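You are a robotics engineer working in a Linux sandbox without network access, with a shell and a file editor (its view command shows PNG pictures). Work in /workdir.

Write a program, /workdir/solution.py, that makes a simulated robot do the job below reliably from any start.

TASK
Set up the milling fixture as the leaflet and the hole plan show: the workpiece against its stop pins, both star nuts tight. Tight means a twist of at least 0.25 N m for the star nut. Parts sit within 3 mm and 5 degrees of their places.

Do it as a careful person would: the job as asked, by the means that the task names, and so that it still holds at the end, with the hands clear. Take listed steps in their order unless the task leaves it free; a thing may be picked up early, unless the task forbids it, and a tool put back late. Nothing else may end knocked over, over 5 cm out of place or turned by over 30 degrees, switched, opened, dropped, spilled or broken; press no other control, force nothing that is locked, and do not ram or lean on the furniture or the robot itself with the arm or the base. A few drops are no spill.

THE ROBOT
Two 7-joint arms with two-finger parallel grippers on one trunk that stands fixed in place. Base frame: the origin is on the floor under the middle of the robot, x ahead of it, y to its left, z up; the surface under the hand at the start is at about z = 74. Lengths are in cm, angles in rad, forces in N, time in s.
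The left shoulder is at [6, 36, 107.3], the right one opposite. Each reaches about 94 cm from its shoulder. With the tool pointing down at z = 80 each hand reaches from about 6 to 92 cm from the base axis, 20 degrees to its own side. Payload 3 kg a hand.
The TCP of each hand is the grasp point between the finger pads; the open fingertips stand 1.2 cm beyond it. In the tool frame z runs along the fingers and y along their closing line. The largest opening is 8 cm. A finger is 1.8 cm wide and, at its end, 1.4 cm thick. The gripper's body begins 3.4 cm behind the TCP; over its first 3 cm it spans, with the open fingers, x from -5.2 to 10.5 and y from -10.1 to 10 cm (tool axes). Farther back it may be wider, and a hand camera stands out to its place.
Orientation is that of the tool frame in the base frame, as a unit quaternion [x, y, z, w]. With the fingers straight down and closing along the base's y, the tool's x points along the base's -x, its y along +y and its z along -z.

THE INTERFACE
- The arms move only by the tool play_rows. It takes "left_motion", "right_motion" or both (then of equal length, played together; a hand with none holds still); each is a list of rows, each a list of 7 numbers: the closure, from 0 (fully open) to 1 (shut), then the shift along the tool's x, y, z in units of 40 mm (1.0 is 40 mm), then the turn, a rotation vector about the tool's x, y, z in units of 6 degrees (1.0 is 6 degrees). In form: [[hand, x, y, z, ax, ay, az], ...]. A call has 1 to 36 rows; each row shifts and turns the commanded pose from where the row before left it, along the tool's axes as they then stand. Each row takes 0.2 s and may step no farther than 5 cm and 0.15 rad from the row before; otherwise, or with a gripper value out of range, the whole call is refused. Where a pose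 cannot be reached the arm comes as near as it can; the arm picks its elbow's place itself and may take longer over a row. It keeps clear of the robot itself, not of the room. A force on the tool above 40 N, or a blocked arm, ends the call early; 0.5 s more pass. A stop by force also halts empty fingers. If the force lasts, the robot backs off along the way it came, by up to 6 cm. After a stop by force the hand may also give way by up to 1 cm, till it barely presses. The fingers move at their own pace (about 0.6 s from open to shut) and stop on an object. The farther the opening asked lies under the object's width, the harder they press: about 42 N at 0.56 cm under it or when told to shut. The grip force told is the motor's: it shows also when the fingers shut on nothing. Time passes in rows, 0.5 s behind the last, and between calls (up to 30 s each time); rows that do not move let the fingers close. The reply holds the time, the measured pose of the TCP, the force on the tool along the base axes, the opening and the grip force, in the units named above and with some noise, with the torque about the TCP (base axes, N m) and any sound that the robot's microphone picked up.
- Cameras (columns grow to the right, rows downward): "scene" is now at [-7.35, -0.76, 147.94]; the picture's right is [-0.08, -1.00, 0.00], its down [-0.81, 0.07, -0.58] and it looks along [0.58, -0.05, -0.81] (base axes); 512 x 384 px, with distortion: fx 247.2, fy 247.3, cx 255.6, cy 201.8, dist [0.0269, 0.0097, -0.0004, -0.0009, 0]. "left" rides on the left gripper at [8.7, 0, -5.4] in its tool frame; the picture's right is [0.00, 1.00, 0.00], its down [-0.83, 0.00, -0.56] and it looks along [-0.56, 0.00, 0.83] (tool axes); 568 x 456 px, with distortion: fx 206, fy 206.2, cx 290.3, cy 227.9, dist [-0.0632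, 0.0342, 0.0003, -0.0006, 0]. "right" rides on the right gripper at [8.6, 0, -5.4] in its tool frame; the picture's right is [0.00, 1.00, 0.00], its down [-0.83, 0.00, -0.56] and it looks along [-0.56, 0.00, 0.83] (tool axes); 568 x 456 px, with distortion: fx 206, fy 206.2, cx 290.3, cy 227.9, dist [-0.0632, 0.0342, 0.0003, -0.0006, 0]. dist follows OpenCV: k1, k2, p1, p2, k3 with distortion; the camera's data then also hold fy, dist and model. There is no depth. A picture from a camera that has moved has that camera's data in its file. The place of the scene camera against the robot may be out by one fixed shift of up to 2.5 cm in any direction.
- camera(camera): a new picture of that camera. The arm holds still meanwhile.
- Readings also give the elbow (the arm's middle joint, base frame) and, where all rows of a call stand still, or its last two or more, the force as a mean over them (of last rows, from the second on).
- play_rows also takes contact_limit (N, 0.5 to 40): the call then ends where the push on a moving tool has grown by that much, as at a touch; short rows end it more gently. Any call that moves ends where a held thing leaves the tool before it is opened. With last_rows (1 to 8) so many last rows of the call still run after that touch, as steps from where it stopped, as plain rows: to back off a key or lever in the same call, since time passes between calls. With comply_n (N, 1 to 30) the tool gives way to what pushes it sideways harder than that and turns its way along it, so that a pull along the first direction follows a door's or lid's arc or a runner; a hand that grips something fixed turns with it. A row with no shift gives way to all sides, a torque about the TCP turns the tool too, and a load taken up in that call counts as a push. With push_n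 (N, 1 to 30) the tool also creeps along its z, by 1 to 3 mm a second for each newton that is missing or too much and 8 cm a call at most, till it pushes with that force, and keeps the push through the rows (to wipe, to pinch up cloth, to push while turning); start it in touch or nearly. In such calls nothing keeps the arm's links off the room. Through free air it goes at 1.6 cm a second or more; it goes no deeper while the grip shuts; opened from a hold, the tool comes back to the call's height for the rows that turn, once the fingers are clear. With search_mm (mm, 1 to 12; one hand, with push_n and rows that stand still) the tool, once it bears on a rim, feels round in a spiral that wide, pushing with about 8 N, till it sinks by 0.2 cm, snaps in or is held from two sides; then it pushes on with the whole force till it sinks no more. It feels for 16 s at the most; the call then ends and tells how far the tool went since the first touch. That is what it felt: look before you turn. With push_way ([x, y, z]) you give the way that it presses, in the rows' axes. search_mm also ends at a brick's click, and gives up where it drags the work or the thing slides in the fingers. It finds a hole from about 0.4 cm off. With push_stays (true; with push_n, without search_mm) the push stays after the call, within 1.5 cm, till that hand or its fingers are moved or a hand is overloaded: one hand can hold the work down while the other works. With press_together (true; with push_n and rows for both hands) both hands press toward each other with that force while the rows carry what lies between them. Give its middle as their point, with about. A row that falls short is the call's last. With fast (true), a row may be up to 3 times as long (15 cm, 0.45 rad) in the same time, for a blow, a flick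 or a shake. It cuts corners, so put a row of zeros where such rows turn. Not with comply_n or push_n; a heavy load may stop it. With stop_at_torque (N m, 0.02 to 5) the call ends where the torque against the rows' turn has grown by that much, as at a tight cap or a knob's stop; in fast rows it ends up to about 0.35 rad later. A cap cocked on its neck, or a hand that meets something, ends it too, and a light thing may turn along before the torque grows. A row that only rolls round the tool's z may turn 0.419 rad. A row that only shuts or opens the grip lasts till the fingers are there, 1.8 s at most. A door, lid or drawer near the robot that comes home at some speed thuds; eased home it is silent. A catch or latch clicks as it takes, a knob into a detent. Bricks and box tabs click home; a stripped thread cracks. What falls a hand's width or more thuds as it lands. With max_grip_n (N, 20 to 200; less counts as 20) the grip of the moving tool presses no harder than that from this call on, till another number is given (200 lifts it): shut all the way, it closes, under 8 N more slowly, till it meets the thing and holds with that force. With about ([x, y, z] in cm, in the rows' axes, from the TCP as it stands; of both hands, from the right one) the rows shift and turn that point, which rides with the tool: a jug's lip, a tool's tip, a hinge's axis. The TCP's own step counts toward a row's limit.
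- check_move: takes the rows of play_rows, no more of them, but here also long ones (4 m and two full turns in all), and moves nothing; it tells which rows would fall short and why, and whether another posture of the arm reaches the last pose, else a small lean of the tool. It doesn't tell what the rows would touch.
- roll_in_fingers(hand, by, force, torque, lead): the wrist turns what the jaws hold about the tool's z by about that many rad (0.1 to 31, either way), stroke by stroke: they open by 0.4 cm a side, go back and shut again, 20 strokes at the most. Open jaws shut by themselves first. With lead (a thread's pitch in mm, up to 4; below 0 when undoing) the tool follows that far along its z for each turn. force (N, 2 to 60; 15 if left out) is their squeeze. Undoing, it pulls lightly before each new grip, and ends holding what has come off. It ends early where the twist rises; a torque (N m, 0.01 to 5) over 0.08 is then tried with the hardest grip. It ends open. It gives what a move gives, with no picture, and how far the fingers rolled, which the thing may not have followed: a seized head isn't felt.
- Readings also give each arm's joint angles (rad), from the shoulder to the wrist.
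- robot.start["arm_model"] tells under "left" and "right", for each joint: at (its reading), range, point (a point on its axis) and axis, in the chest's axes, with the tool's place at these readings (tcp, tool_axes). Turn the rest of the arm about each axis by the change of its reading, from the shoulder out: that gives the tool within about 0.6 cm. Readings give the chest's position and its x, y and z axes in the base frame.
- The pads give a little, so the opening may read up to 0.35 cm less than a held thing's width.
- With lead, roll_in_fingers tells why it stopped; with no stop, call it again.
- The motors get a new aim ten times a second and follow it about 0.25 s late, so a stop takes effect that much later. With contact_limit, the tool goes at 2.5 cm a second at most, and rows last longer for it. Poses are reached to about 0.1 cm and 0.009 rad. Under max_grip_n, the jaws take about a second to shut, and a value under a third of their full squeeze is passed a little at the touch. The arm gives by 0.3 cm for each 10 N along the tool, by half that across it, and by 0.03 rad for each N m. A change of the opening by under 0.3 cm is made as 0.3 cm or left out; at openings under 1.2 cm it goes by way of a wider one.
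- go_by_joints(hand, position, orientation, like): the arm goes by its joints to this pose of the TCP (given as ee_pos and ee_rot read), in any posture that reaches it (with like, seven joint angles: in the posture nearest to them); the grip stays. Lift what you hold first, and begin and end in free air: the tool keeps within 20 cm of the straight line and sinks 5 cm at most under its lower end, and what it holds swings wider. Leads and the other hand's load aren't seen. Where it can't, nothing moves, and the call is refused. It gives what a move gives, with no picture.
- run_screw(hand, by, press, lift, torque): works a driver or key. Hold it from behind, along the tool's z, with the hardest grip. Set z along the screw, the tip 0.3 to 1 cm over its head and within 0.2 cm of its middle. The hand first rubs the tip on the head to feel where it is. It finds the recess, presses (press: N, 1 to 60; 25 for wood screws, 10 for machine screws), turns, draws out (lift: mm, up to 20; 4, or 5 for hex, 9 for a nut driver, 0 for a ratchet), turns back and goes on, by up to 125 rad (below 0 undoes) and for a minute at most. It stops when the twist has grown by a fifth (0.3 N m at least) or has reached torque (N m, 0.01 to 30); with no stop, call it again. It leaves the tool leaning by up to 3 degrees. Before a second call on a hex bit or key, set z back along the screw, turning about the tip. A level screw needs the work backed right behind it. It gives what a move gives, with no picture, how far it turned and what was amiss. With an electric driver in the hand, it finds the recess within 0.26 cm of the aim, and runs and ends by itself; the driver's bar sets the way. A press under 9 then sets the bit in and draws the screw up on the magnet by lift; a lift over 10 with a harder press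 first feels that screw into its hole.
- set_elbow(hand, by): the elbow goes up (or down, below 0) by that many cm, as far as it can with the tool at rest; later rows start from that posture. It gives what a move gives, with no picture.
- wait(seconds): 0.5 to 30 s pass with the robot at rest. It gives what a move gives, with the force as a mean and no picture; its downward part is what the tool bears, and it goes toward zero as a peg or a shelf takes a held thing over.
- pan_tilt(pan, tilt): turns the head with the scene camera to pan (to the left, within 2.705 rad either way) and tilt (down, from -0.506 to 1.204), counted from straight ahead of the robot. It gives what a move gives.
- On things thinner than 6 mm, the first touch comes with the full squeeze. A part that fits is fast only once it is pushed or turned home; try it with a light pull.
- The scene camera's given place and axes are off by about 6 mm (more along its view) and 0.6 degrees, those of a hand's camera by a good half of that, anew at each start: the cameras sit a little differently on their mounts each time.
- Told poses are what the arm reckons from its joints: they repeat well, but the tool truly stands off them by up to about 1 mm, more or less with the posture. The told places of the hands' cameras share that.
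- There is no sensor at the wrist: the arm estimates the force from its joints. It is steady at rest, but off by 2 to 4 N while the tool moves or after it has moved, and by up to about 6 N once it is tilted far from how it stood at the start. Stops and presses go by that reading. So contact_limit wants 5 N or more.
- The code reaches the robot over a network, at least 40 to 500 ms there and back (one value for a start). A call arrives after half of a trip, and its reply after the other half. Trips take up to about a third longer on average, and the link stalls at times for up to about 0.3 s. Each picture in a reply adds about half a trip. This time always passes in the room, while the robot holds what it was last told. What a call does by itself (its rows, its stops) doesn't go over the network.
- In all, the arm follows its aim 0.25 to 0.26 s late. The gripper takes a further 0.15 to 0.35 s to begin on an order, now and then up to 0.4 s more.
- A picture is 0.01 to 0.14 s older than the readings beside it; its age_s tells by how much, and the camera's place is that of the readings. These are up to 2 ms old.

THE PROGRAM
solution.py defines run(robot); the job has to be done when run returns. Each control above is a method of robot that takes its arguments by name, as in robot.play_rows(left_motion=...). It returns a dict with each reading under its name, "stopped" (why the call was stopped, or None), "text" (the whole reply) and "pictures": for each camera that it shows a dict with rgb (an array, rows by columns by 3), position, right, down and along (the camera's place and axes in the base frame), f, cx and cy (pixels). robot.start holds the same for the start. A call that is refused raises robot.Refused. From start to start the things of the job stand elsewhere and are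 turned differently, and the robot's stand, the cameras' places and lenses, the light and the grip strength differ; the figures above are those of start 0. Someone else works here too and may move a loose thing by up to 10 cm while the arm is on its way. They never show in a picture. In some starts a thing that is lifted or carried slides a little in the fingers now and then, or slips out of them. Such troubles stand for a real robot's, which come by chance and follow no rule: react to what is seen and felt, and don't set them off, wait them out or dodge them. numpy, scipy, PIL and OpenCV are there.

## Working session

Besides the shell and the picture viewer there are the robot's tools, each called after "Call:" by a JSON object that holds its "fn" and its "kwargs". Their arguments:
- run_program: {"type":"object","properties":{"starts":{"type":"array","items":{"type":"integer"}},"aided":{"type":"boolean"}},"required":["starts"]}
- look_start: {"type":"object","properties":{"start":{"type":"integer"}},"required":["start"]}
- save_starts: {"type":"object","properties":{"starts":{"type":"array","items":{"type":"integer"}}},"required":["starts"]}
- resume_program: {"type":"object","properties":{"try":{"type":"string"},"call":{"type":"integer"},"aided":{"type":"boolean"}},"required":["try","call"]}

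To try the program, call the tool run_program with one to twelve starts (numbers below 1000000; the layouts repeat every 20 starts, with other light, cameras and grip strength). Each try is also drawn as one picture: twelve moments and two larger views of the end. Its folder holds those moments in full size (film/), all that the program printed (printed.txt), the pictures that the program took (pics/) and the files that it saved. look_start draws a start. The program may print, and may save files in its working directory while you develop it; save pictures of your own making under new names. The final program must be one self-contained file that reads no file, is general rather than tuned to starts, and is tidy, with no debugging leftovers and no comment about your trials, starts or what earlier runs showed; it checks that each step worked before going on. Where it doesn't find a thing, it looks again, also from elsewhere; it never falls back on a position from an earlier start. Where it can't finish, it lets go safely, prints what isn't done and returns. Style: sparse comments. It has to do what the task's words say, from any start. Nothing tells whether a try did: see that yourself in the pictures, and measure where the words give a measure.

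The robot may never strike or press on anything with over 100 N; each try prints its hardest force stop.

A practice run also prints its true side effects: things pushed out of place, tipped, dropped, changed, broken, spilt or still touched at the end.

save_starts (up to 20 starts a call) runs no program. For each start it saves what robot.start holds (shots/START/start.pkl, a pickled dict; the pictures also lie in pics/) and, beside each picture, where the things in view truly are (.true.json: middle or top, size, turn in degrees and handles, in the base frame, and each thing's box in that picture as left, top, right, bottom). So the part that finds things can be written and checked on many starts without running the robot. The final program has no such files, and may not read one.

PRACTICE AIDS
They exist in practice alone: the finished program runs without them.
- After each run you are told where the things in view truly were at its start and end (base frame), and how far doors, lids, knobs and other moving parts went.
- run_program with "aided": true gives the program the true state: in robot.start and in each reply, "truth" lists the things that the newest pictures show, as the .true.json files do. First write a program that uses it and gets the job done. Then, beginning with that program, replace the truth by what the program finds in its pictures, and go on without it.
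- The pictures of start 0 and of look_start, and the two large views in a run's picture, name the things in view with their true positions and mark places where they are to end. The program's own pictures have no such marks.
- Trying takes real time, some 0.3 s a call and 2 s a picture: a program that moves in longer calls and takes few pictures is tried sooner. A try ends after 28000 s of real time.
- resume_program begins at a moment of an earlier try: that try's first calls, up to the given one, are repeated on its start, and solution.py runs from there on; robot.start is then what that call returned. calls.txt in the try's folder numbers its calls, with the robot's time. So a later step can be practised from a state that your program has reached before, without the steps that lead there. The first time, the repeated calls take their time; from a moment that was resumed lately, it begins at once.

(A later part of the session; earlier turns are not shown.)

Call:
{"fn": "run_program", "kwargs": {"starts": [100,101,102,103,104,105,106,107,108,109,110,111], "aided": true}}

```text
start 100: the program ran to its end; ended at 972 s after 421 calls; force stops 0; side effects: none; picture: runs/019_start100/film.png
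truly, at the start (base frame, cm): rest pad middle [53.0, 47.6, 75.3], turned 109.0 degrees; rest pad middle [40.3, 33.2, 75.3], turned 42.0 degrees; rest pad middle [32.6, 8.0, 75.3], turned 59.0 degrees; stop pin middle [40.3, 37.5, 75.9], turned 131.0 degrees; stop pin middle [38.5, 21.7, 75.9], turned -106.0 degrees; stop pin middle [58.7, 35.9, 75.9], turned 123.0 degrees; heel post middle [38.1, 44.0, 76.3], turned -127.0 degrees; heel post middle [60.2, 20.9, 76.3], turned -61.0 degrees; datum ball middle [59.2, 50.4, 76.5], turned 28.0 degrees; tool setter middle [33.0, -1.9, 76.7], turned 83.0 degrees; aluminium workpiece middle [36.4, -39.8, 75.7], turned 33.0 degrees; strap clamp middle [35.0, -17.5, 74.6], turned -109.0 degrees; thick washer middle [41.2, -25.0, 74.4], turned 141.0 degrees; strap clamp middle [50.1, -56.9, 74.6], turned 147.0 degrees; thick washer middle [58.1, -24.4, 74.4], turned -171.0 degrees; star nut middle [53.2, -19.2, 75.1], turned -93.0 degrees
truly, at the end (base frame, cm): rest pad middle [47.4, 0.0, 76.0], turned 139.0 degrees; rest pad middle [50.5, -6.0, 76.0], turned 147.0 degrees; stop pin middle [53.5, -6.0, 76.7], turned 173.0 degrees; stop pin middle [53.5, 6.0, 76.6], turned -119.0 degrees; stop pin middle [47.4, 9.0, 76.7], turned 97.0 degrees; heel post middle [50.5, -12.0, 77.0], turned -127.0 degrees; datum ball middle [56.4, 12.0, 77.2], turned 43.0 degrees; tool setter middle [44.5, -9.0, 77.4], turned -81.0 degrees; aluminium workpiece middle [49.6, 0.1, 79.1], turned 90.0 degrees; strap clamp middle [50.5, -9.2, 79.8], turned -90.0 degrees; thick washer middle [50.4, -9.0, 80.8], turned 140.0 degrees; strap clamp middle [50.4, 9.3, 79.8], turned 90.0 degrees; star nut middle [50.5, -9.0, 82.3], turned -58.0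 degrees; star nut middle [50.5, 9.0, 82.3], turned -166.0 degrees; pin stand middle [48.5, 32.0, 75.0], turned -90.0 degrees

start 101: the program ran to its end; ended at 1025 s after 477 calls; force stops 0; side effects: none; picture: runs/019_start101/film.png
truly, at the start (base frame, cm): rest pad middle [30.8, 24.7, 75.3], turned -5.0 degrees; rest pad middle [30.4, -7.7, 75.3], turned 69.0 degrees; rest pad middle [32.4, 17.2, 75.3], turned 108.0 degrees; stop pin middle [40.7, 36.3, 75.9], turned -9.0 degrees; stop pin middle [37.6, 15.1, 76.4], turned 54.0 degrees; stop pin middle [46.3, 17.0, 76.4], turned -90.0 degrees; heel post middle [50.1, 34.4, 76.3], turned -121.0 degrees; heel post middle [35.3, 10.5, 76.3], turned 98.0 degrees; datum ball middle [25.8, -0.9, 76.5], turned -175.0 degrees; tool setter middle [52.2, 14.9, 76.7], turned -152.0 degrees; aluminium workpiece middle [35.3, -38.1, 75.7], turned -179.0 degrees; strap clamp middle [27.1, -22.6, 74.6], turned 27.0 degrees; thick washer middle [51.6, -38.3, 74.4], turned 69.0 degrees; strap clamp middle [33.3, -58.4, 74.6], turned -81.0 degrees; thick washer middle [29.4, -47.4, 74.4], turned 104.0 degrees; star nut middle [37.7, -45.9, 75.1], turned -8.0 degrees
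truly, at the end (base frame, cm): rest pad middle [42.5, -15.0, 76.0], turned 24.0 degrees; stop pin middle [48.5, -21.0, 76.7], turned 9.0 degrees; stop pin middle [42.4, -6.0, 76.7], turned 135.0 degrees; heel post middle [45.5, -27.0, 77.0], turned 149.0 degrees; heel post middle [45.5, -3.0, 77.0], turned 98.0 degrees; datum ball middle [51.4, -3.0, 77.2], turned 35.0 degrees; tool setter middle [39.5, -24.0, 77.4], turned -48.0 degrees; aluminium workpiece middle [44.7, -14.9, 79.1], turned -90.0 degrees; strap clamp middle [45.4, -24.3, 79.8], turned -90.0 degrees; thick washer middle [45.5, -6.0, 80.8], turned 69.0 degrees; strap clamp middle [45.5, -5.6, 79.8], turned 90.0 degrees; thick washer middle [45.5, -24.0, 80.8], turned 105.0 degrees; star nut middle [45.5, -24.0, 82.3], turned 14.0 degrees; star nut middle [45.5, -6.0, 82.3], turned 100.0 degrees
the rest pad is not where it was; trying again
the star nut slipped out; trying again

start 102: the program ran to its end; ended at 899 s after 417 calls; force stops 0; side effects: none; picture: runs/019_start102/film.png
truly, at the start (base frame, cm): rest pad middle [61.8, 20.7, 75.3], turned -34.0 degrees; rest pad middle [36.3, 30.8, 75.3], turned 14.0 degrees; rest pad middle [36.2, -3.6, 75.3], turned 134.0 degrees; stop pin middle [43.3, 33.4, 75.9], turned -165.0 degrees; stop pin middle [37.2, 22.3, 75.9], turned -68.0 degrees; stop pin middle [70.0, 31.5, 75.9], turned -106.0 degrees; heel post middle [43.9, 23.1, 76.3], turned -83.0 degrees; heel post middle [44.3, 44.4, 76.3], turned -15.0 degrees; datum ball middle [68.8, 13.6, 76.5], turned -68.0 degrees; tool setter middle [41.2, 5.2, 76.7], turned 180.0 degrees; aluminium workpiece middle [42.6, -30.6, 75.7], turned 72.0 degrees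; strap clamp middle [54.6, -29.7, 74.6], turned 73.0 degrees; thick washer middle [62.0, -19.9, 74.4], turned -99.0 degrees; strap clamp middle [66.3, -43.4, 74.6], turned -50.0 degrees; thick washer middle [39.0, -18.3, 74.4], turned -110.0 degrees; star nut middle [68.2, -29.9, 75.1], turned -124.0 degrees
truly, at the end (base frame, cm): rest pad middle [52.5, 0.0, 76.0], turned -79.0 degrees; rest pad middle [55.5, -6.0, 76.0], turned -107.0 degrees; stop pin middle [58.5, 6.0, 76.6], turned 171.0 degrees; stop pin middle [58.5, -6.0, 76.7], turned -41.0 degrees; stop pin middle [52.5, 9.0, 76.6], turned -135.0 degrees; heel post middle [55.5, -12.0, 77.0], turned -84.0 degrees; heel post middle [55.5, 12.0, 77.0], turned -105.0 degrees; datum ball middle [61.5, 12.0, 77.2], turned 127.0 degrees; tool setter middle [49.5, -9.0, 77.4], turned -135.0 degrees; aluminium workpiece middle [54.7, 0.1, 79.1], turned 90.0 degrees; strap clamp middle [55.5, 9.3, 79.8], turned 91.0 degrees; thick washer middle [55.5, 9.0, 80.8], turned -99.0 degrees; strap clamp middle [55.5, -9.4, 79.8], turned -89.0 degrees; thick washer middle [55.5, -9.0, 80.8], turned -109.0 degrees; star nut middle [55.5, -9.0, 82.3], turned -95.0 degrees; star nut middle [55.5, 9.0, 82.3], turned -161.0 degrees

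start 103: the program ran to its end; ended at 1284 s after 582 calls; force stops 0; side effects: none; picture: runs/019_start103/film.png
truly, at the start (base frame, cm): rest pad middle [64.5, 34.4, 75.3], turned 12.0 degrees; rest pad middle [37.3, 15.8, 75.3], turned 56.0 degrees; rest pad middle [38.7, 29.4, 75.3], turned 147.0 degrees; stop pin middle [61.8, 40.1, 75.9], turned 27.0 degrees; stop pin middle [50.7, 27.2, 76.4], turned -90.0 degrees; stop pin middle [67.8, 20.2, 75.9], turned 24.0 degrees; heel post middle [37.2, 42.4, 76.3], turned -15.0 degrees; heel post middle [37.0, 10.8, 76.3], turned 110.0 degrees; datum ball middle [45.0, 35.1, 76.5], turned -92.0 degrees; tool setter middle [63.5, 21.0, 75.3], turned -90.0 degrees; aluminium workpiece middle [44.8, -27.6, 75.7], turned 122.0 degrees; strap clamp middle [66.9, -23.8, 74.6], turned -87.0 degrees; thick washer middle [41.3, 5.2, 74.4], turned 143.0 degrees; strap clamp middle [58.4, -40.2, 74.6], turned -69.0 degrees; thick washer middle [51.9, -40.4, 74.4], turned -68.0 degrees; star nut middle [55.8, -23.7, 75.1], turned -144.0 degrees
truly, at the end (base frame, cm): rest pad middle [52.5, 0.0, 76.0], turned 12.0 degrees; rest pad middle [55.5, -6.0, 76.0], turned 41.0 degrees; stop pin middle [52.5, 9.0, 76.7], turned 27.0 degrees; stop pin middle [58.5, 6.0, 76.6], turned -104.0 degrees; stop pin middle [58.5, -6.0, 76.7], turned 55.0 degrees; heel post middle [55.5, -12.0, 77.0], turned -90.0 degrees; heel post middle [55.5, 12.0, 77.0], turned 113.0 degrees; datum ball middle [61.5, 12.0, 77.2], turned -77.0 degrees; tool setter middle [49.5, -9.0, 77.4], turned -60.0 degrees; aluminium workpiece middle [54.7, 0.1, 79.1], turned -90.0 degrees; strap clamp middle [55.4, -9.3,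 79.8], turned -90.0 degrees; strap clamp middle [55.4, 9.3, 79.8], turned 90.0 degrees; thick washer middle [55.5, -8.9, 80.8], turned -117.0 degrees; star nut middle [55.5, 9.0, 82.3], turned -127.0 degrees; star nut middle [55.5, -9.0, 82.3], turned -153.0 degrees
the strap clamp did not go home; trying again
the strap clamp is not where it was; trying again
the washer slipped out; trying again

start 104: the program ran to its end; ended at 1000 s after 427 calls; force stops 0; side effects: none; picture: runs/019_start104/film.png
truly, at the start (base frame, cm): rest pad middle [28.7, 20.4, 75.3], turned -177.0 degrees; rest pad middle [56.0, 33.3, 75.3], turned -147.0 degrees; rest pad middle [33.9, 45.6, 75.3], turned 114.0 degrees; stop pin middle [26.7, 30.5, 75.9], turned 151.0 degrees; stop pin middle [40.7, 22.2, 76.4], turned -90.0 degrees; stop pin middle [55.1, 28.3, 75.9], turned -38.0 degrees; heel post middle [45.0, 43.1, 76.3], turned 101.0 degrees; heel post middle [53.1, 17.7, 76.3], turned -6.0 degrees; datum ball middle [31.7, 13.3, 76.5], turned -170.0 degrees; tool setter middle [30.8, 4.5, 76.7], turned 159.0 degrees; aluminium workpiece middle [33.1, -37.4, 75.7], turned -87.0 degrees; strap clamp middle [32.5, -21.8, 74.6], turned -77.0 degrees; thick washer middle [54.9, -47.3, 74.4], turned 73.0 degrees; strap clamp middle [44.2, -34.5, 74.6], turned 92.0 degrees; thick washer middle [25.8, -23.9, 74.4], turned 94.0 degrees; star nut middle [55.2, -30.5, 75.1], turned 74.0 degrees
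truly, at the end (base frame, cm): rest pad middle [45.5, -11.0, 76.0], turned -87.0 degrees; rest pad middle [42.5, -5.0, 76.0], turned -146.0 degrees; stop pin middle [48.5, -11.0, 76.7], turned 170.0 degrees; stop pin middle [42.5, 4.0, 76.6], turned -68.0 degrees; heel post middle [45.5, -17.0, 77.0], turned 101.0 degrees; heel post middle [45.5, 7.0, 77.0], turned -96.0 degrees; datum ball middle [51.5, 7.0, 77.2], turned 159.0 degrees; tool setter middle [39.5, -14.0, 77.4], turned -50.0 degrees; aluminium workpiece middle [44.7, -4.9, 79.1], turned -90.0 degrees; strap clamp middle [45.5, -14.3, 79.8], turned -90.0 degrees; thick washer middle [45.5, 4.0, 80.8], turned 73.0 degrees; strap clamp middle [45.5, 4.3, 79.8], turned 89.0 degrees; thick washer middle [45.5, -13.9, 80.8], turned 94.0 degrees; star nut middle [45.5, 4.0, 82.3], turned 103.0 degrees; star nut middle [45.5, -14.0, 82.3], turned 87.0 degrees

start 105: the program ran to its end; ended at 978 s after 427 calls; force stops 0; side effects: none; picture: runs/019_start105/film.png
truly, at the start (base frame, cm): rest pad middle [36.7, 18.2, 75.3], turned -174.0 degrees; rest pad middle [34.2, 9.1, 75.3], turned 107.0 degrees; rest pad middle [59.0, 33.8, 75.3], turned 70.0 degrees; stop pin middle [46.0, 35.6, 76.4], turned -90.0 degrees; stop pin middle [32.7, 17.8, 75.9], turned -101.0 degrees; stop pin middle [67.6, 28.6, 75.9], turned -146.0 degrees; heel post middle [32.8, 1.4, 76.3], turned 177.0 degrees; heel post middle [61.0, 42.3, 76.3], turned 82.0 degrees; datum ball middle [66.4, 18.3, 76.5], turned 169.0 degrees; tool setter middle [40.5, 31.3, 76.7], turned -2.0 degrees; aluminium workpiece middle [36.1, -40.9, 75.7], turned 102.0 degrees; strap clamp middle [35.2, -24.4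, 74.6], turned 58.0 degrees; thick washer middle [60.5, -33.8, 74.4], turned 60.0 degrees; strap clamp middle [46.1, -25.2, 74.6], turned 88.0 degrees; thick washer middle [36.0, -7.4, 74.4], turned -14.0 degrees; star nut middle [54.1, -24.5, 75.1], turned 165.0 degrees
truly, at the end (base frame, cm): rest pad middle [50.5, -6.0, 76.0], turned -114.0 degrees; rest pad middle [47.5, 0.0, 76.0], turned 69.0 degrees; stop pin middle [53.5, 6.0, 76.6], turned -99.0 degrees; stop pin middle [47.5, 9.0, 76.6], turned 81.0 degrees; stop pin middle [53.5, -6.0, 76.7], turned -117.0 degrees; heel post middle [50.5, 12.0, 77.0], turned 176.0 degrees; heel post middle [50.5, -12.0, 77.0], turned 7.0 degrees; datum ball middle [56.5, 12.0, 77.2], turned -11.0 degrees; tool setter middle [44.5, -9.0, 77.4], turned -152.0 degrees; aluminium workpiece middle [49.7, 0.0, 79.1], turned -90.0 degrees; strap clamp middle [50.5, -9.3, 79.8], turned -90.0 degrees; thick washer middle [50.4, 9.0, 80.8], turned 59.0 degrees; strap clamp middle [50.5, 9.3, 79.8], turned 89.0 degrees; thick washer middle [50.4, -9.0, 80.8], turned -15.0 degrees; star nut middle [50.5, 9.0, 82.3], turned -171.0 degrees; star nut middle [50.5, -9.0, 82.3], turned 57.0 degrees

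start 106: the program ran to its end; ended at 925 s after 421 calls; force stops 0; side effects: none; picture: runs/019_start106/film.png
truly, at the start (base frame, cm): rest pad middle [73.1, 32.9, 75.3], turned 51.0 degrees; rest pad middle [75.4, 37.5, 75.3], turned 108.0 degrees; rest pad middle [70.6, 9.2, 75.3], turned 162.0 degrees; stop pin middle [53.1, 36.1, 75.9], turned -151.0 degrees; stop pin middle [55.1, 16.4, 75.9], turned -37.0 degrees; stop pin middle [66.3, 22.0, 76.4], turned -90.0 degrees; heel post middle [49.4, -4.1, 76.3], turned 175.0 degrees; heel post middle [49.8, 25.5, 76.3], turned -27.0 degrees; datum ball middle [47.8, 7.1, 76.5], turned -146.0 degrees; tool setter middle [48.1, 35.3, 76.7], turned 20.0 degrees; aluminium workpiece middle [51.8, -50.2, 75.7], turned 144.0 degrees; strap clamp middle [50.8, -27.3, 74.6], turned 61.0 degrees; thick washer middle [56.4, -38.1, 74.4], turned -72.0 degrees; strap clamp middle [67.2, -30.7, 74.6], turned -36.0 degrees; thick washer middle [70.3, -55.0, 74.4], turned 153.0 degrees; star nut middle [67.1, -38.5, 75.1], turned 1.0 degrees
truly, at the end (base frame, cm): rest pad middle [62.5, -10.0, 76.0], turned 168.0 degrees; stop pin middle [68.5, -16.0, 76.7], turned -63.0 degrees; stop pin middle [62.5, -0.9, 76.6], turned 153.0 degrees; stop pin middle [68.5, -3.9, 76.6], turned -104.0 degrees; heel post middle [65.5, 2.0, 77.0], turned 160.0 degrees; heel post middle [65.5, -22.0, 77.0], turned -27.0 degrees; datum ball middle [71.5, 2.0, 77.2], turned -86.0 degrees; tool setter middle [59.5, -19.0, 77.4], turned 80.0 degrees; aluminium workpiece middle [64.7, -9.9, 79.1], turned -90.0 degrees; strap clamp middle [65.5, -0.7, 79.8], turned 89.0 degrees; thick washer middle [65.5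, -1.0, 80.8], turned -73.0 degrees; strap clamp middle [65.6, -19.3, 79.8], turned -91.0 degrees; thick washer middle [65.5, -19.0, 80.8], turned 153.0 degrees; star nut middle [65.5, -19.0, 82.3], turned 23.0 degrees; star nut middle [65.5, -1.0, 82.3], turned 24.0 degrees

start 107: the program ran to its end; ended at 1224 s after 545 calls; force stops 0; side effects: none; picture: runs/019_start107/film.png
truly, at the start (base frame, cm): rest pad middle [45.2, 23.5, 75.3], turned 8.0 degrees; rest pad middle [40.3, 5.9, 75.3], turned -11.0 degrees; rest pad middle [40.2, -3.3, 75.3], turned 15.0 degrees; stop pin middle [39.4, 25.2, 75.9], turned 123.0 degrees; stop pin middle [45.0, 13.4, 75.9], turned 174.0 degrees; stop pin middle [64.2, 10.3, 75.9], turned -105.0 degrees; heel post middle [66.4, 23.9, 76.3], turned 98.0 degrees; heel post middle [40.4, -10.8, 76.3], turned 72.0 degrees; datum ball middle [47.2, 35.1, 76.5], turned -103.0 degrees; tool setter middle [40.3, 36.4, 76.7], turned 84.0 degrees; aluminium workpiece middle [44.1, -48.7, 75.7], turned 91.0 degrees; strap clamp middle [67.7, -25.5, 74.6], turned -91.0 degrees; thick washer middle [41.9, -36.3, 74.4], turned -52.0 degrees; strap clamp middle [53.8, -37.3, 74.6], turned 118.0 degrees; thick washer middle [70.1, -55.8, 74.4], turned -31.0 degrees; star nut middle [55.5, -52.4, 75.1], turned 161.0 degrees
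truly, at the end (base frame, cm): rest pad middle [55.5, -21.0, 76.0], turned 83.0 degrees; rest pad middle [52.5, -15.0, 76.0], turned 16.0 degrees; stop pin middle [58.5, -21.0, 76.6], turned 120.0 degrees; stop pin middle [58.5, -9.0, 76.6], turned 155.0 degrees; stop pin middle [52.5, -5.9, 76.6], turned -153.0 degrees; heel post middle [55.5, -27.0, 77.0], turned 143.0 degrees; heel post middle [55.5, -3.0, 77.0], turned 42.0 degrees; datum ball middle [61.5, -3.0, 77.2], turned -148.0 degrees; tool setter middle [49.5, -24.0, 77.4], turned -66.0 degrees; aluminium workpiece middle [54.7, -14.9, 79.1], turned 90.0 degrees; strap clamp middle [55.4, -24.2, 79.8], turned -90.0 degrees; thick washer middle [55.5, -24.0, 80.8], turned -52.0 degrees; strap clamp middle [55.4, -5.6, 79.8], turned 90.0 degrees; thick washer middle [55.5, -6.0, 80.8], turned -16.0 degrees; star nut middle [55.5, -6.0, 82.3], turned -165.0 degrees; star nut middle [55.5, -24.0, 82.3], turned 74.0 degrees

start 108: the program ran to its end; ended at 1089 s after 472 calls; force stops 0; side effects: none; picture: runs/019_start108/film.png
truly, at the start (base frame, cm): rest pad middle [52.7, 39.9, 75.3], turned -24.0 degrees; rest pad middle [62.7, 15.8, 75.3], turned -64.0 degrees; rest pad middle [30.2, 15.3, 75.3], turned -11.0 degrees; stop pin middle [27.8, 37.3, 75.9], turned 170.0 degrees; stop pin middle [28.2, 22.3, 75.9], turned 174.0 degrees; stop pin middle [52.7, 32.7, 75.0], turned 90.0 degrees; heel post middle [28.0, 27.6, 76.3], turned 59.0 degrees; heel post middle [55.9, 24.4, 76.3], turned -177.0 degrees; datum ball middle [56.6, 30.4, 76.5], turned -88.0 degrees; tool setter middle [57.3, 35.9, 76.7], turned 139.0 degrees; aluminium workpiece middle [30.7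, -32.5, 75.7], turned -119.0 degrees; strap clamp middle [43.8, -20.4, 74.6], turned -139.0 degrees; thick washer middle [31.7, -20.6, 74.4], turned 14.0 degrees; strap clamp middle [45.9, -55.0, 74.6], turned -106.0 degrees; thick washer middle [27.3, -4.9, 74.4], turned 138.0 degrees; star nut middle [57.8, -36.8, 75.1], turned 96.0 degrees
truly, at the end (base frame, cm): rest pad middle [45.5, -6.0, 76.0], turned 161.0 degrees; stop pin middle [42.5, 9.0, 76.6], turned -44.0 degrees; stop pin middle [48.5, -6.0, 76.6], turned 99.0 degrees; stop pin middle [48.5, 6.0, 76.6], turned 45.0 degrees; heel post middle [45.5, -12.0, 77.0], turned 13.0 degrees; heel post middle [45.5, 12.0, 77.0], turned 48.0 degrees; datum ball middle [51.5, 12.0, 77.2], turned -43.0 degrees; tool setter middle [39.5, -9.0, 77.4], turned -86.0 degrees; aluminium workpiece middle [44.7, 0.1, 79.1], turned -90.0 degrees; strap clamp middle [45.6, -9.3, 79.8], turned -92.0 degrees; thick washer middle [45.6, -9.0, 80.8], turned 12.0 degrees; strap clamp middle [45.4, 9.3, 79.8], turned 92.0 degrees; thick washer middle [45.6, 9.0, 80.8], turned 136.0 degrees; star nut middle [45.5, 9.0, 82.3], turned 115.0 degrees; star nut middle [45.5, -9.0, 82.3], turned 55.0 degrees; pin stand middle [43.5, 32.0, 75.0], turned -90.0 degrees
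the stop pin is not where it was; trying again

start 109: the program ran to its end; ended at 1081 s after 516 calls; force stops 0; side effects: none; picture: runs/019_start109/film.png
truly, at the start (base frame, cm): rest pad middle [44.7, 37.3, 75.3], turned 177.0 degrees; rest pad middle [67.7, 16.8, 75.3], turned -76.0 degrees; rest pad middle [65.9, 42.7, 75.3], turned -146.0 degrees; stop pin middle [40.0, 26.8, 75.9], turned 90.0 degrees; stop pin middle [53.0, 16.8, 76.4], turned -95.0 degrees; stop pin middle [58.9, 21.1, 76.4], turned -95.0 degrees; heel post middle [50.2, 21.7, 76.6], turned 160.0 degrees; heel post middle [45.4, 25.9, 76.3], turned -126.0 degrees; datum ball middle [66.1, 22.1, 76.5], turned 27.0 degrees; tool setter middle [37.5, 8.7, 76.7], turned 162.0 degrees; aluminium workpiece middle [41.4, -49.2, 75.7], turned 111.0 degrees; strap clamp middle [40.0, -28.8, 74.6], turned 50.0 degrees; thick washer middle [50.2, -29.0, 74.4], turned -86.0 degrees; strap clamp middle [54.8, -51.2, 74.6], turned 104.0 degrees; thick washer middle [50.0, -35.3, 74.4], turned 6.0 degrees; star nut middle [67.6, -43.0, 75.1], turned -157.0 degrees
truly, at the end (base frame, cm): rest pad middle [52.5, -10.0, 76.0], turned 177.0 degrees; rest pad middle [55.5, -16.0, 76.0], turned 135.0 degrees; stop pin middle [58.5, -16.0, 76.7], turned 135.0 degrees; stop pin middle [58.5, -3.9, 76.6], turned -99.0 degrees; stop pin middle [52.4, -1.0, 76.7], turned -123.0 degrees; heel post middle [55.4, 2.0, 77.0], turned -104.0 degrees; heel post middle [55.5, -21.9, 77.0], turned -96.0 degrees; datum ball middle [61.4, 2.0, 77.2], turned -167.0 degrees; tool setter middle [49.5, -19.0, 77.4], turned -48.0 degrees; aluminium workpiece middle [54.7, -9.9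, 79.1], turned -90.0 degrees; strap clamp middle [55.4, -19.3, 79.8], turned -90.0 degrees; thick washer middle [55.4, -19.0, 80.8], turned -85.0 degrees; strap clamp middle [55.5, -0.7, 79.8], turned 90.0 degrees; thick washer middle [55.4, -1.0, 80.8], turned 50.0 degrees; star nut middle [55.4, -1.0, 82.3], turned -134.0 degrees; star nut middle [55.5, -19.0, 82.3], turned 30.0 degrees
the rest pad slipped out; trying again
the heel post slipped out; trying again
the heel post slipped out; trying again

start 110: the program ran to its end; ended at 1116 s after 464 calls; force stops 0; side effects: none; picture: runs/019_start110/film.png
truly, at the start (base frame, cm): rest pad middle [28.7, 14.8, 75.3], turned 105.0 degrees; rest pad middle [27.2, -4.4, 75.3], turned 173.0 degrees; rest pad middle [27.4, 9.3, 75.3], turned 146.0 degrees; stop pin middle [52.8, 31.4, 75.9], turned 143.0 degrees; stop pin middle [40.7, 12.2, 76.4], turned -90.0 degrees; stop pin middle [54.1, 13.4, 75.9], turned -66.0 degrees; heel post middle [51.8, 22.2, 76.3], turned -86.0 degrees; heel post middle [28.0, 1.2, 76.3], turned 177.0 degrees; datum ball middle [52.1, 9.2, 76.5], turned -169.0 degrees; tool setter middle [32.7, -6.5, 76.7], turned -180.0 degrees; aluminium workpiece middle [35.6, -48.1, 75.7], turned 98.0 degrees; strap clamp middle [52.1, -43.1, 74.6], turned -148.0 degrees; thick washer middle [29.1, -13.8, 74.4], turned 47.0 degrees; strap clamp middle [29.2, -23.3, 74.6], turned -134.0 degrees; thick washer middle [37.4, -34.0, 74.4], turned 5.0 degrees; star nut middle [54.9, -57.1, 75.1], turned -113.0 degrees
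truly, at the end (base frame, cm): rest pad middle [42.5, -15.0, 76.0], turned 102.0 degrees; rest pad middle [45.5, -21.0, 76.0], turned 173.0 degrees; rest pad middle [45.5, -9.0, 76.0], turned 26.0 degrees; stop pin middle [48.5, -21.0, 76.7], turned 153.0 degrees; stop pin middle [42.5, -6.0, 76.7], turned 153.0 degrees; stop pin middle [48.5, -9.0, 76.6], turned -135.0 degrees; heel post middle [45.5, -27.0, 77.0], turned -86.0 degrees; heel post middle [45.5, -3.0, 77.0], turned 176.0 degrees; datum ball middle [51.5, -3.0, 77.2], turned 24.0 degrees; tool setter middle [39.5, -24.0, 77.4], turned -28.0 degrees; aluminium workpiece middle [44.7, -14.9, 79.1], turned -90.0 degrees; strap clamp middle [45.5, -24.3, 79.8], turned -90.0 degrees; thick washer middle [45.5, -24.0, 80.8], turned 48.0 degrees; strap clamp middle [45.5, -5.8, 79.8], turned 90.0 degrees; thick washer middle [45.5, -6.0, 80.8], turned 4.0 degrees; star nut middle [45.5, -24.0, 82.3], turned -93.0 degrees
the strap clamp slipped out; trying again
the star nut slipped out; trying again

start 111: the program ran to its end; ended at 1323 s after 643 calls; force stops 1, the hardest at 40 N; side effects: none; picture: runs/019_start111/film.png
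truly, at the start (base frame, cm): rest pad middle [58.7, 3.6, 75.3], turned 149.0 degrees; rest pad middle [31.0, 1.6, 75.3], turned 12.0 degrees; rest pad middle [58.2, 9.9, 75.3], turned 167.0 degrees; stop pin middle [36.3, 9.4, 75.9], turned -92.0 degrees; stop pin middle [45.7, 12.2, 76.4], turned -90.0 degrees; stop pin middle [51.3, 17.0, 76.4], turned -90.0 degrees; heel post middle [56.0, 19.0, 76.3], turned 129.0 degrees; heel post middle [30.7, -3.8, 76.3], turned -6.0 degrees; datum ball middle [37.9, 5.1, 76.5], turned 47.0 degrees; tool setter middle [35.5, 26.3, 76.7], turned 33.0 degrees; aluminium workpiece middle [40.8, -41.0, 75.7], turned 104.0 degrees; strap clamp middle [60.9, -39.5, 74.6], turned -78.0 degrees; thick washer middle [48.9, -33.5, 74.4], turned -111.0 degrees; strap clamp middle [35.1, -57.5, 74.6], turned 36.0 degrees; thick washer middle [33.8, -28.3, 74.4], turned 164.0 degrees; star nut middle [50.9, -43.4, 75.1], turned 120.0 degrees
truly, at the end (base frame, cm): rest pad middle [47.5, -15.0, 76.0], turned 12.0 degrees; rest pad middle [50.5, -9.0, 76.0], turned 107.0 degrees; stop pin middle [47.5, -6.0, 76.6], turned -102.0 degrees; heel post middle [50.5, -27.0, 77.0], turned 158.0 degrees; heel post middle [50.5, -3.0, 77.0], turned -7.0 degrees; datum ball middle [56.5, -3.0, 77.2], turned -118.0 degrees; tool setter middle [44.5, -24.0, 77.4], turned 46.0 degrees; aluminium workpiece middle [49.7, -15.0, 79.1], turned 90.0 degrees; strap clamp middle [50.5, -24.4, 79.8], turned -90.0 degrees; thick washer middle [50.5, -24.0, 80.8], turned -110.0 degrees; strap clamp middle [50.5, -5.7, 79.8], turned 90.0 degrees; thick washer middle [50.5, -6.1, 80.8], turned 165.0 degrees; star nut middle [50.5, -6.0, 82.3], turned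 -66.0 degrees; star nut middle [50.5, -24.0, 82.3], turned 117.0 degrees
the rest pad slipped out; trying again
the rest pad is not where it was; trying again
the rest pad slipped out; trying again
the tool setter slipped out; trying again
```

```bash
cd /workdir; cat runs/019_start103/printed.txt | head -5 | cut -c1-200; W=200 ./why 019_start103 'did not go home' 24 14
```

```text
the strap clamp did not go home; trying again
the strap clamp is not where it was; trying again
the washer slipped out; trying again
 387.4 left {contact_limit:7.00} (55.54 -12.07 79.66) (1.90 -0.50 0.40) w 2.15 TOUCH r11
 387.4 lower <heel post [55.49 -11.98 74.84] t0 h-75 s0.00 e0.00> R(y-75 l0) q (0.59 0.82 0.21 1.60 -0.23 0.75 -0.41)
 391.8 at_goal True <heel post [55.46 -11.94 74.77] t0 h-88 s0.46 e0.63> [0.04 -0.00 -0.00]
 391.8 > install (strap clamp C2 3.00)
 391.8 > pick right <strap clamp [58.24 -39.91 74.06] t0 h-69 s0.76 e0.86r> grip([0.00 0.00 1.45] c0.00 u0) <strap clamp [58.24 -39.91 74.06] t0 h-69 s0.00 e0.00> 1.68
 401.6 track (#73) <strap clamp [58.27 -39.89 74.05] t0 h-69 s0.79 e0.84r>
 407.9 track (#73 #74) <strap clamp [58.28 -39.91 74.05] t0 h-69 s0.77 e0.80r>
 410.2 shut_on R(y-69 l0) 2.77 <strap clamp [0.01 0.00 1.49] t180 h-180 s0.00 e0.00> <strap clamp [0.01 -0.02 1.49] t180 h-180 s0.00 e0.67>
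 410.2 > lower right <strap clamp [55.43 9.06 79.27] t0 h90 s0.00 e0.00> 3.00 True
 417.2 slide #76 [-0.11 0.10 -0.09] 0.80 0.67 SLID [-0.11 0.00 -0.09] 0.84 0.67
 419.6 slide #77 [-0.01 0.03 -0.01] -0.21 0.74
 425.6 right {contact_limit:7.00} (55.38 9.09 83.60) (-0.30 1.00 0.60) w 2.77 TOUCH r5
 428.4 right {push_n:8.00 push_way:(0.01 0.00 1.00)} (55.38 9.10 83.60) (-1.90 -0.50 4.80) w 2.77 
 432.8 right {push_n:8.00 search_mm:3.50 push_way:(0.01 0.00 1.00)} (55.42 8.93 81.52) (0.30 0.60 2.70) w 2.77 stopped in row 2 (right hand): it sank and bears again, or i the right tool went since th
 434.1 slide #78 [0.01 0.03 0.02] -0.05 0.74
 436.6 slide #79 [-0.04 0.04 -0.05] -0.04 0.71
 439.6 right {contact_limit:7.00} (55.30 9.11 83.62) (0.60 0.80 1.20) w 2.77 TOUCH r5
 442.4 right {push_n:8.00 push_way:(0.01 0.01 1.00)} (55.32 9.11 83.62) (-1.30 -0.60 5.90) w 2.77 
 447.4 right {push_n:8.00 search_mm:3.50 push_way:(0.01 0.00 1.00)} (55.40 8.94 81.52) (-0.40 0.30 -0.40) w 2.77 stopped in row 2 (right hand): it sank and bears again, or i the right tool went since 
 448.5 slide #80 [-0.05 0.02 -0.04] -0.05 0.70
 450.7 slide #81 [-0.01 0.03 -0.02] -0.16 0.70
 453.9 right {contact_limit:7.00} (55.46 9.13 83.61) (-0.60 -0.40 0.30) w 2.77 TOUCH r5
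 456.7 right {push_n:8.00 push_way:(0.01 -0.00 1.00)} (55.41 9.15 83.61) (-1.60 -1.70 5.70) w 2.77 
 461.5 right {push_n:8.00 search_mm:3.50 push_way:(0.01 0.00 1.00)} (55.41 8.94 81.52) (-0.80 0.70 -0.70) w 2.77 stopped in row 2 (right hand): it sank and bears again, or i the right tool went since 
!! the strap clamp did not go home; trying again
 462.7 > set_down right <strap clamp [55.43 9.06 79.27] t0 h90 s0.00 e0.00>
 462.7 > lower right <strap clamp [47.43 -22.00 74.07] t0 h90 s0.00 e0.00> 0.00 False
 466.4 slide #82 [-0.02 0.02 -0.02] 0.03 0.72
 471.4 right {contact_limit:7.00} (47.46 -21.94 75.44) (-0.80 0.40 0.80) w 2.77 TOUCH r6
 471.4 lower <strap clamp [47.51 -21.92 74.12] t0 h90 s0.00 e0.00> R(y90 l1) q (-0.66 0.66 0.79 2.44 -1.19 0.48 -0.41)
 475.0 > hunt [55.44 8.86 86.13] strap clamp
 508.7 > swing_to [29.99 -64.00 98.28]
 513.6 go_by_joints right {position:(29.94 -63.92 98.20) orientation:(0.00 1.00 0.00 0.00) like:(-0.86 -0.30 0.00 2.60 0.00 0.80 -0.86)} (29.97 -63.93 98.25) (-0.60 0.50 0.60) w 8.00 
 518.5 follow_plate [55.43 0.06 76.27] -1.57
 518.5 update (#83 #84 #85 #86 #87 #88 #89 #90) (strap clamp) 
 518.5 > pick right <strap clamp [47.43 -22.00 74.07] t0 h90 s1.00 e0.00r> grip([0.00 0.00 1.45] c0.00 u0) <strap clamp [47.43 -22.00 74.07] t0 h90 s0.00 e0.00> 2.05
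 529.9 track (#91) <strap clamp [47.40 -21.76 74.07] t0 h90 s0.79 e0.83r>
 535.4 track (#91 #92) None
!! the strap clamp is not where it was; trying again
```

```bash
cd /workdir && W=200 ./why 019_start111 'tool passed' 14 8; grep -c 'push_n' runs/019*/log.txt | tr '\n' ' '; grep -c 'search_mm' runs/019*/log.txt | sed 's/runs.019_start//;s/.log.txt//' | tr '\n' ' '; grep -h 'END cpu' runs/019*/log.txt | tr '\n' ' '
```

```text
 714.5 right {contact_limit:7.00} (50.41 -24.14 83.57) (-0.20 -0.90 0.80) w 2.45 TOUCH r4
 717.1 right {push_n:8.00 push_way:(0.15 0.00 0.99)} (50.43 -24.03 82.75) (2.00 1.10 2.40) w 2.45 
 722.5 right {push_n:8.00 search_mm:3.50 push_way:(0.15 0.00 0.99)} (50.57 -23.95 81.81) (-3.10 -1.90 0.80) w 2.45 stopped in row 2 (right hand): it sank and bears again, or i the right tool went sinc
 722.5 lower <washer [50.61 -23.89 80.48] t0 h120 s0.00 e0.00> R(y120 l8) q (-0.24 0.30 0.45 2.49 0.01 0.43 -1.92)
 726.2 at_goal True <washer [50.47 -23.98 80.44] t0 h-90 s0.63 e0.66> [0.01 0.02 0.00]
 726.2 > install (star nut C2 5.00)
 726.2 > pick right <star nut [50.86 -43.36 74.02] t0 h60 s0.72 e0.88r> grip([0.00 0.00 2.35] c0.00 u0) <star nut [50.86 -43.36 74.02] t0 h120 s0.00 e0.00> 2.93
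 728.5 track (#137) <star nut [50.82 -43.38 74.02] t0 h60 s0.69 e0.85r>
 733.5 track (#137 #138) <star nut [50.81 -43.38 74.06] t0 h60 s0.36 e0.79r>
 735.5 shut_on R(y119 l0) 3.42 <star nut [-0.01 0.00 2.36] t180 h180 s0.00 e0.00> <star nut [-0.03 0.11 2.39] t180 h180 s0.00 e0.64>
 735.5 > run_down right <star nut [50.45 -6.00 81.24] t0 h120 s0.00 e0.00>
 735.5 > lower right <star nut [50.45 -6.00 82.24] t0 h120 s0.00 e0.00> 0.00 True
 740.4 slide #140 [-0.00 0.03 -0.02] 0.23 0.77
 742.3 slide #141 [-0.01 0.04 -0.02] 0.28 0.75
 745.0 right {contact_limit:7.00} (50.43 -5.89 84.63) (-1.90 0.80 -0.80) w 3.42 stopped in row 5 (right hand): the force on the tool passed 
 745.0 lower <star nut [50.51 -5.83 82.36] t1 h120 s0.00 e0.00> R(y120 l1) q (0.12 0.38 0.45 2.27 -0.31 0.54 -1.28)
 813.1 roll_in_fingers right {by:25.00 torque:0.45 lead:1.25} (50.47 -5.98 84.12) (-0.20 -0.40 0.20) w 5.24 fingers rolled:19.548 strokes:7
 878.7 roll_in_fingers right {by:25.00 torque:0.45 lead:1.25} (50.47 -6.01 83.79) (0.60 -0.30 1.50) w 5.24 fingers rolled:15.708 strokes:6
 917.2 roll_in_fingers right {by:25.00 torque:0.45 lead:1.25} (50.48 -5.99 83.65) (-0.60 -0.60 -1.00) w 5.24 the twist at the wrist rose to the torque asked for fingers rolled:5.445 strokes:4
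 920.5 at_goal True <star nut [50.43 -6.00 81.24] t0 h54 s0.75 e0.77> [-0.02 0.01 -0.00]
 920.5 > install (star nut C8 5.00)
 920.5 > pick right <star nut [55.57 -51.34 74.02] t0 h35 s0.68 e0.85r> grip([0.00 0.00 2.35] c0.00 u0) <star nut [55.57 -51.34 74.02] t0 h-25 s0.00 e0.00> 2.94
 924.4 track (#143) <star nut [55.62 -51.35 74.02] t0 h34 s0.71 e0.88r>
runs/019_start100/log.txt:4 runs/019_start101/log.txt:2 runs/019_start102/log.txt:1 runs/019_start103/log.txt:8 runs/019_start104/log.txt:1 runs/019_start105/log.txt:1 runs/019_start106/log.txt:2 runs/019_start107/log.txt:5 runs/019_start108/log.txt:6 runs/019_start109/log.txt:6 runs/019_start110/log.txt:5 runs/019_start111/log.txt:7 100:2 101:1 102:0 103:4 104:0 105:0 106:0 107:2 108:2 109:2 110:2 111:3  971.9 END cpu 43.88 1024.5 END cpu 50.75  898.7 END cpu 43.92 1284.0 END cpu 70.43  999.9 END cpu 41.58  978.3 END cpu 42.04  924.6 END cpu 45.11 1224.0 END cpu 86.07 1089.0 END cpu 49.06 1080.5 END cpu 58.07 1116.0 END cpu 51.41 1323.2 END cpu 83.25 
```

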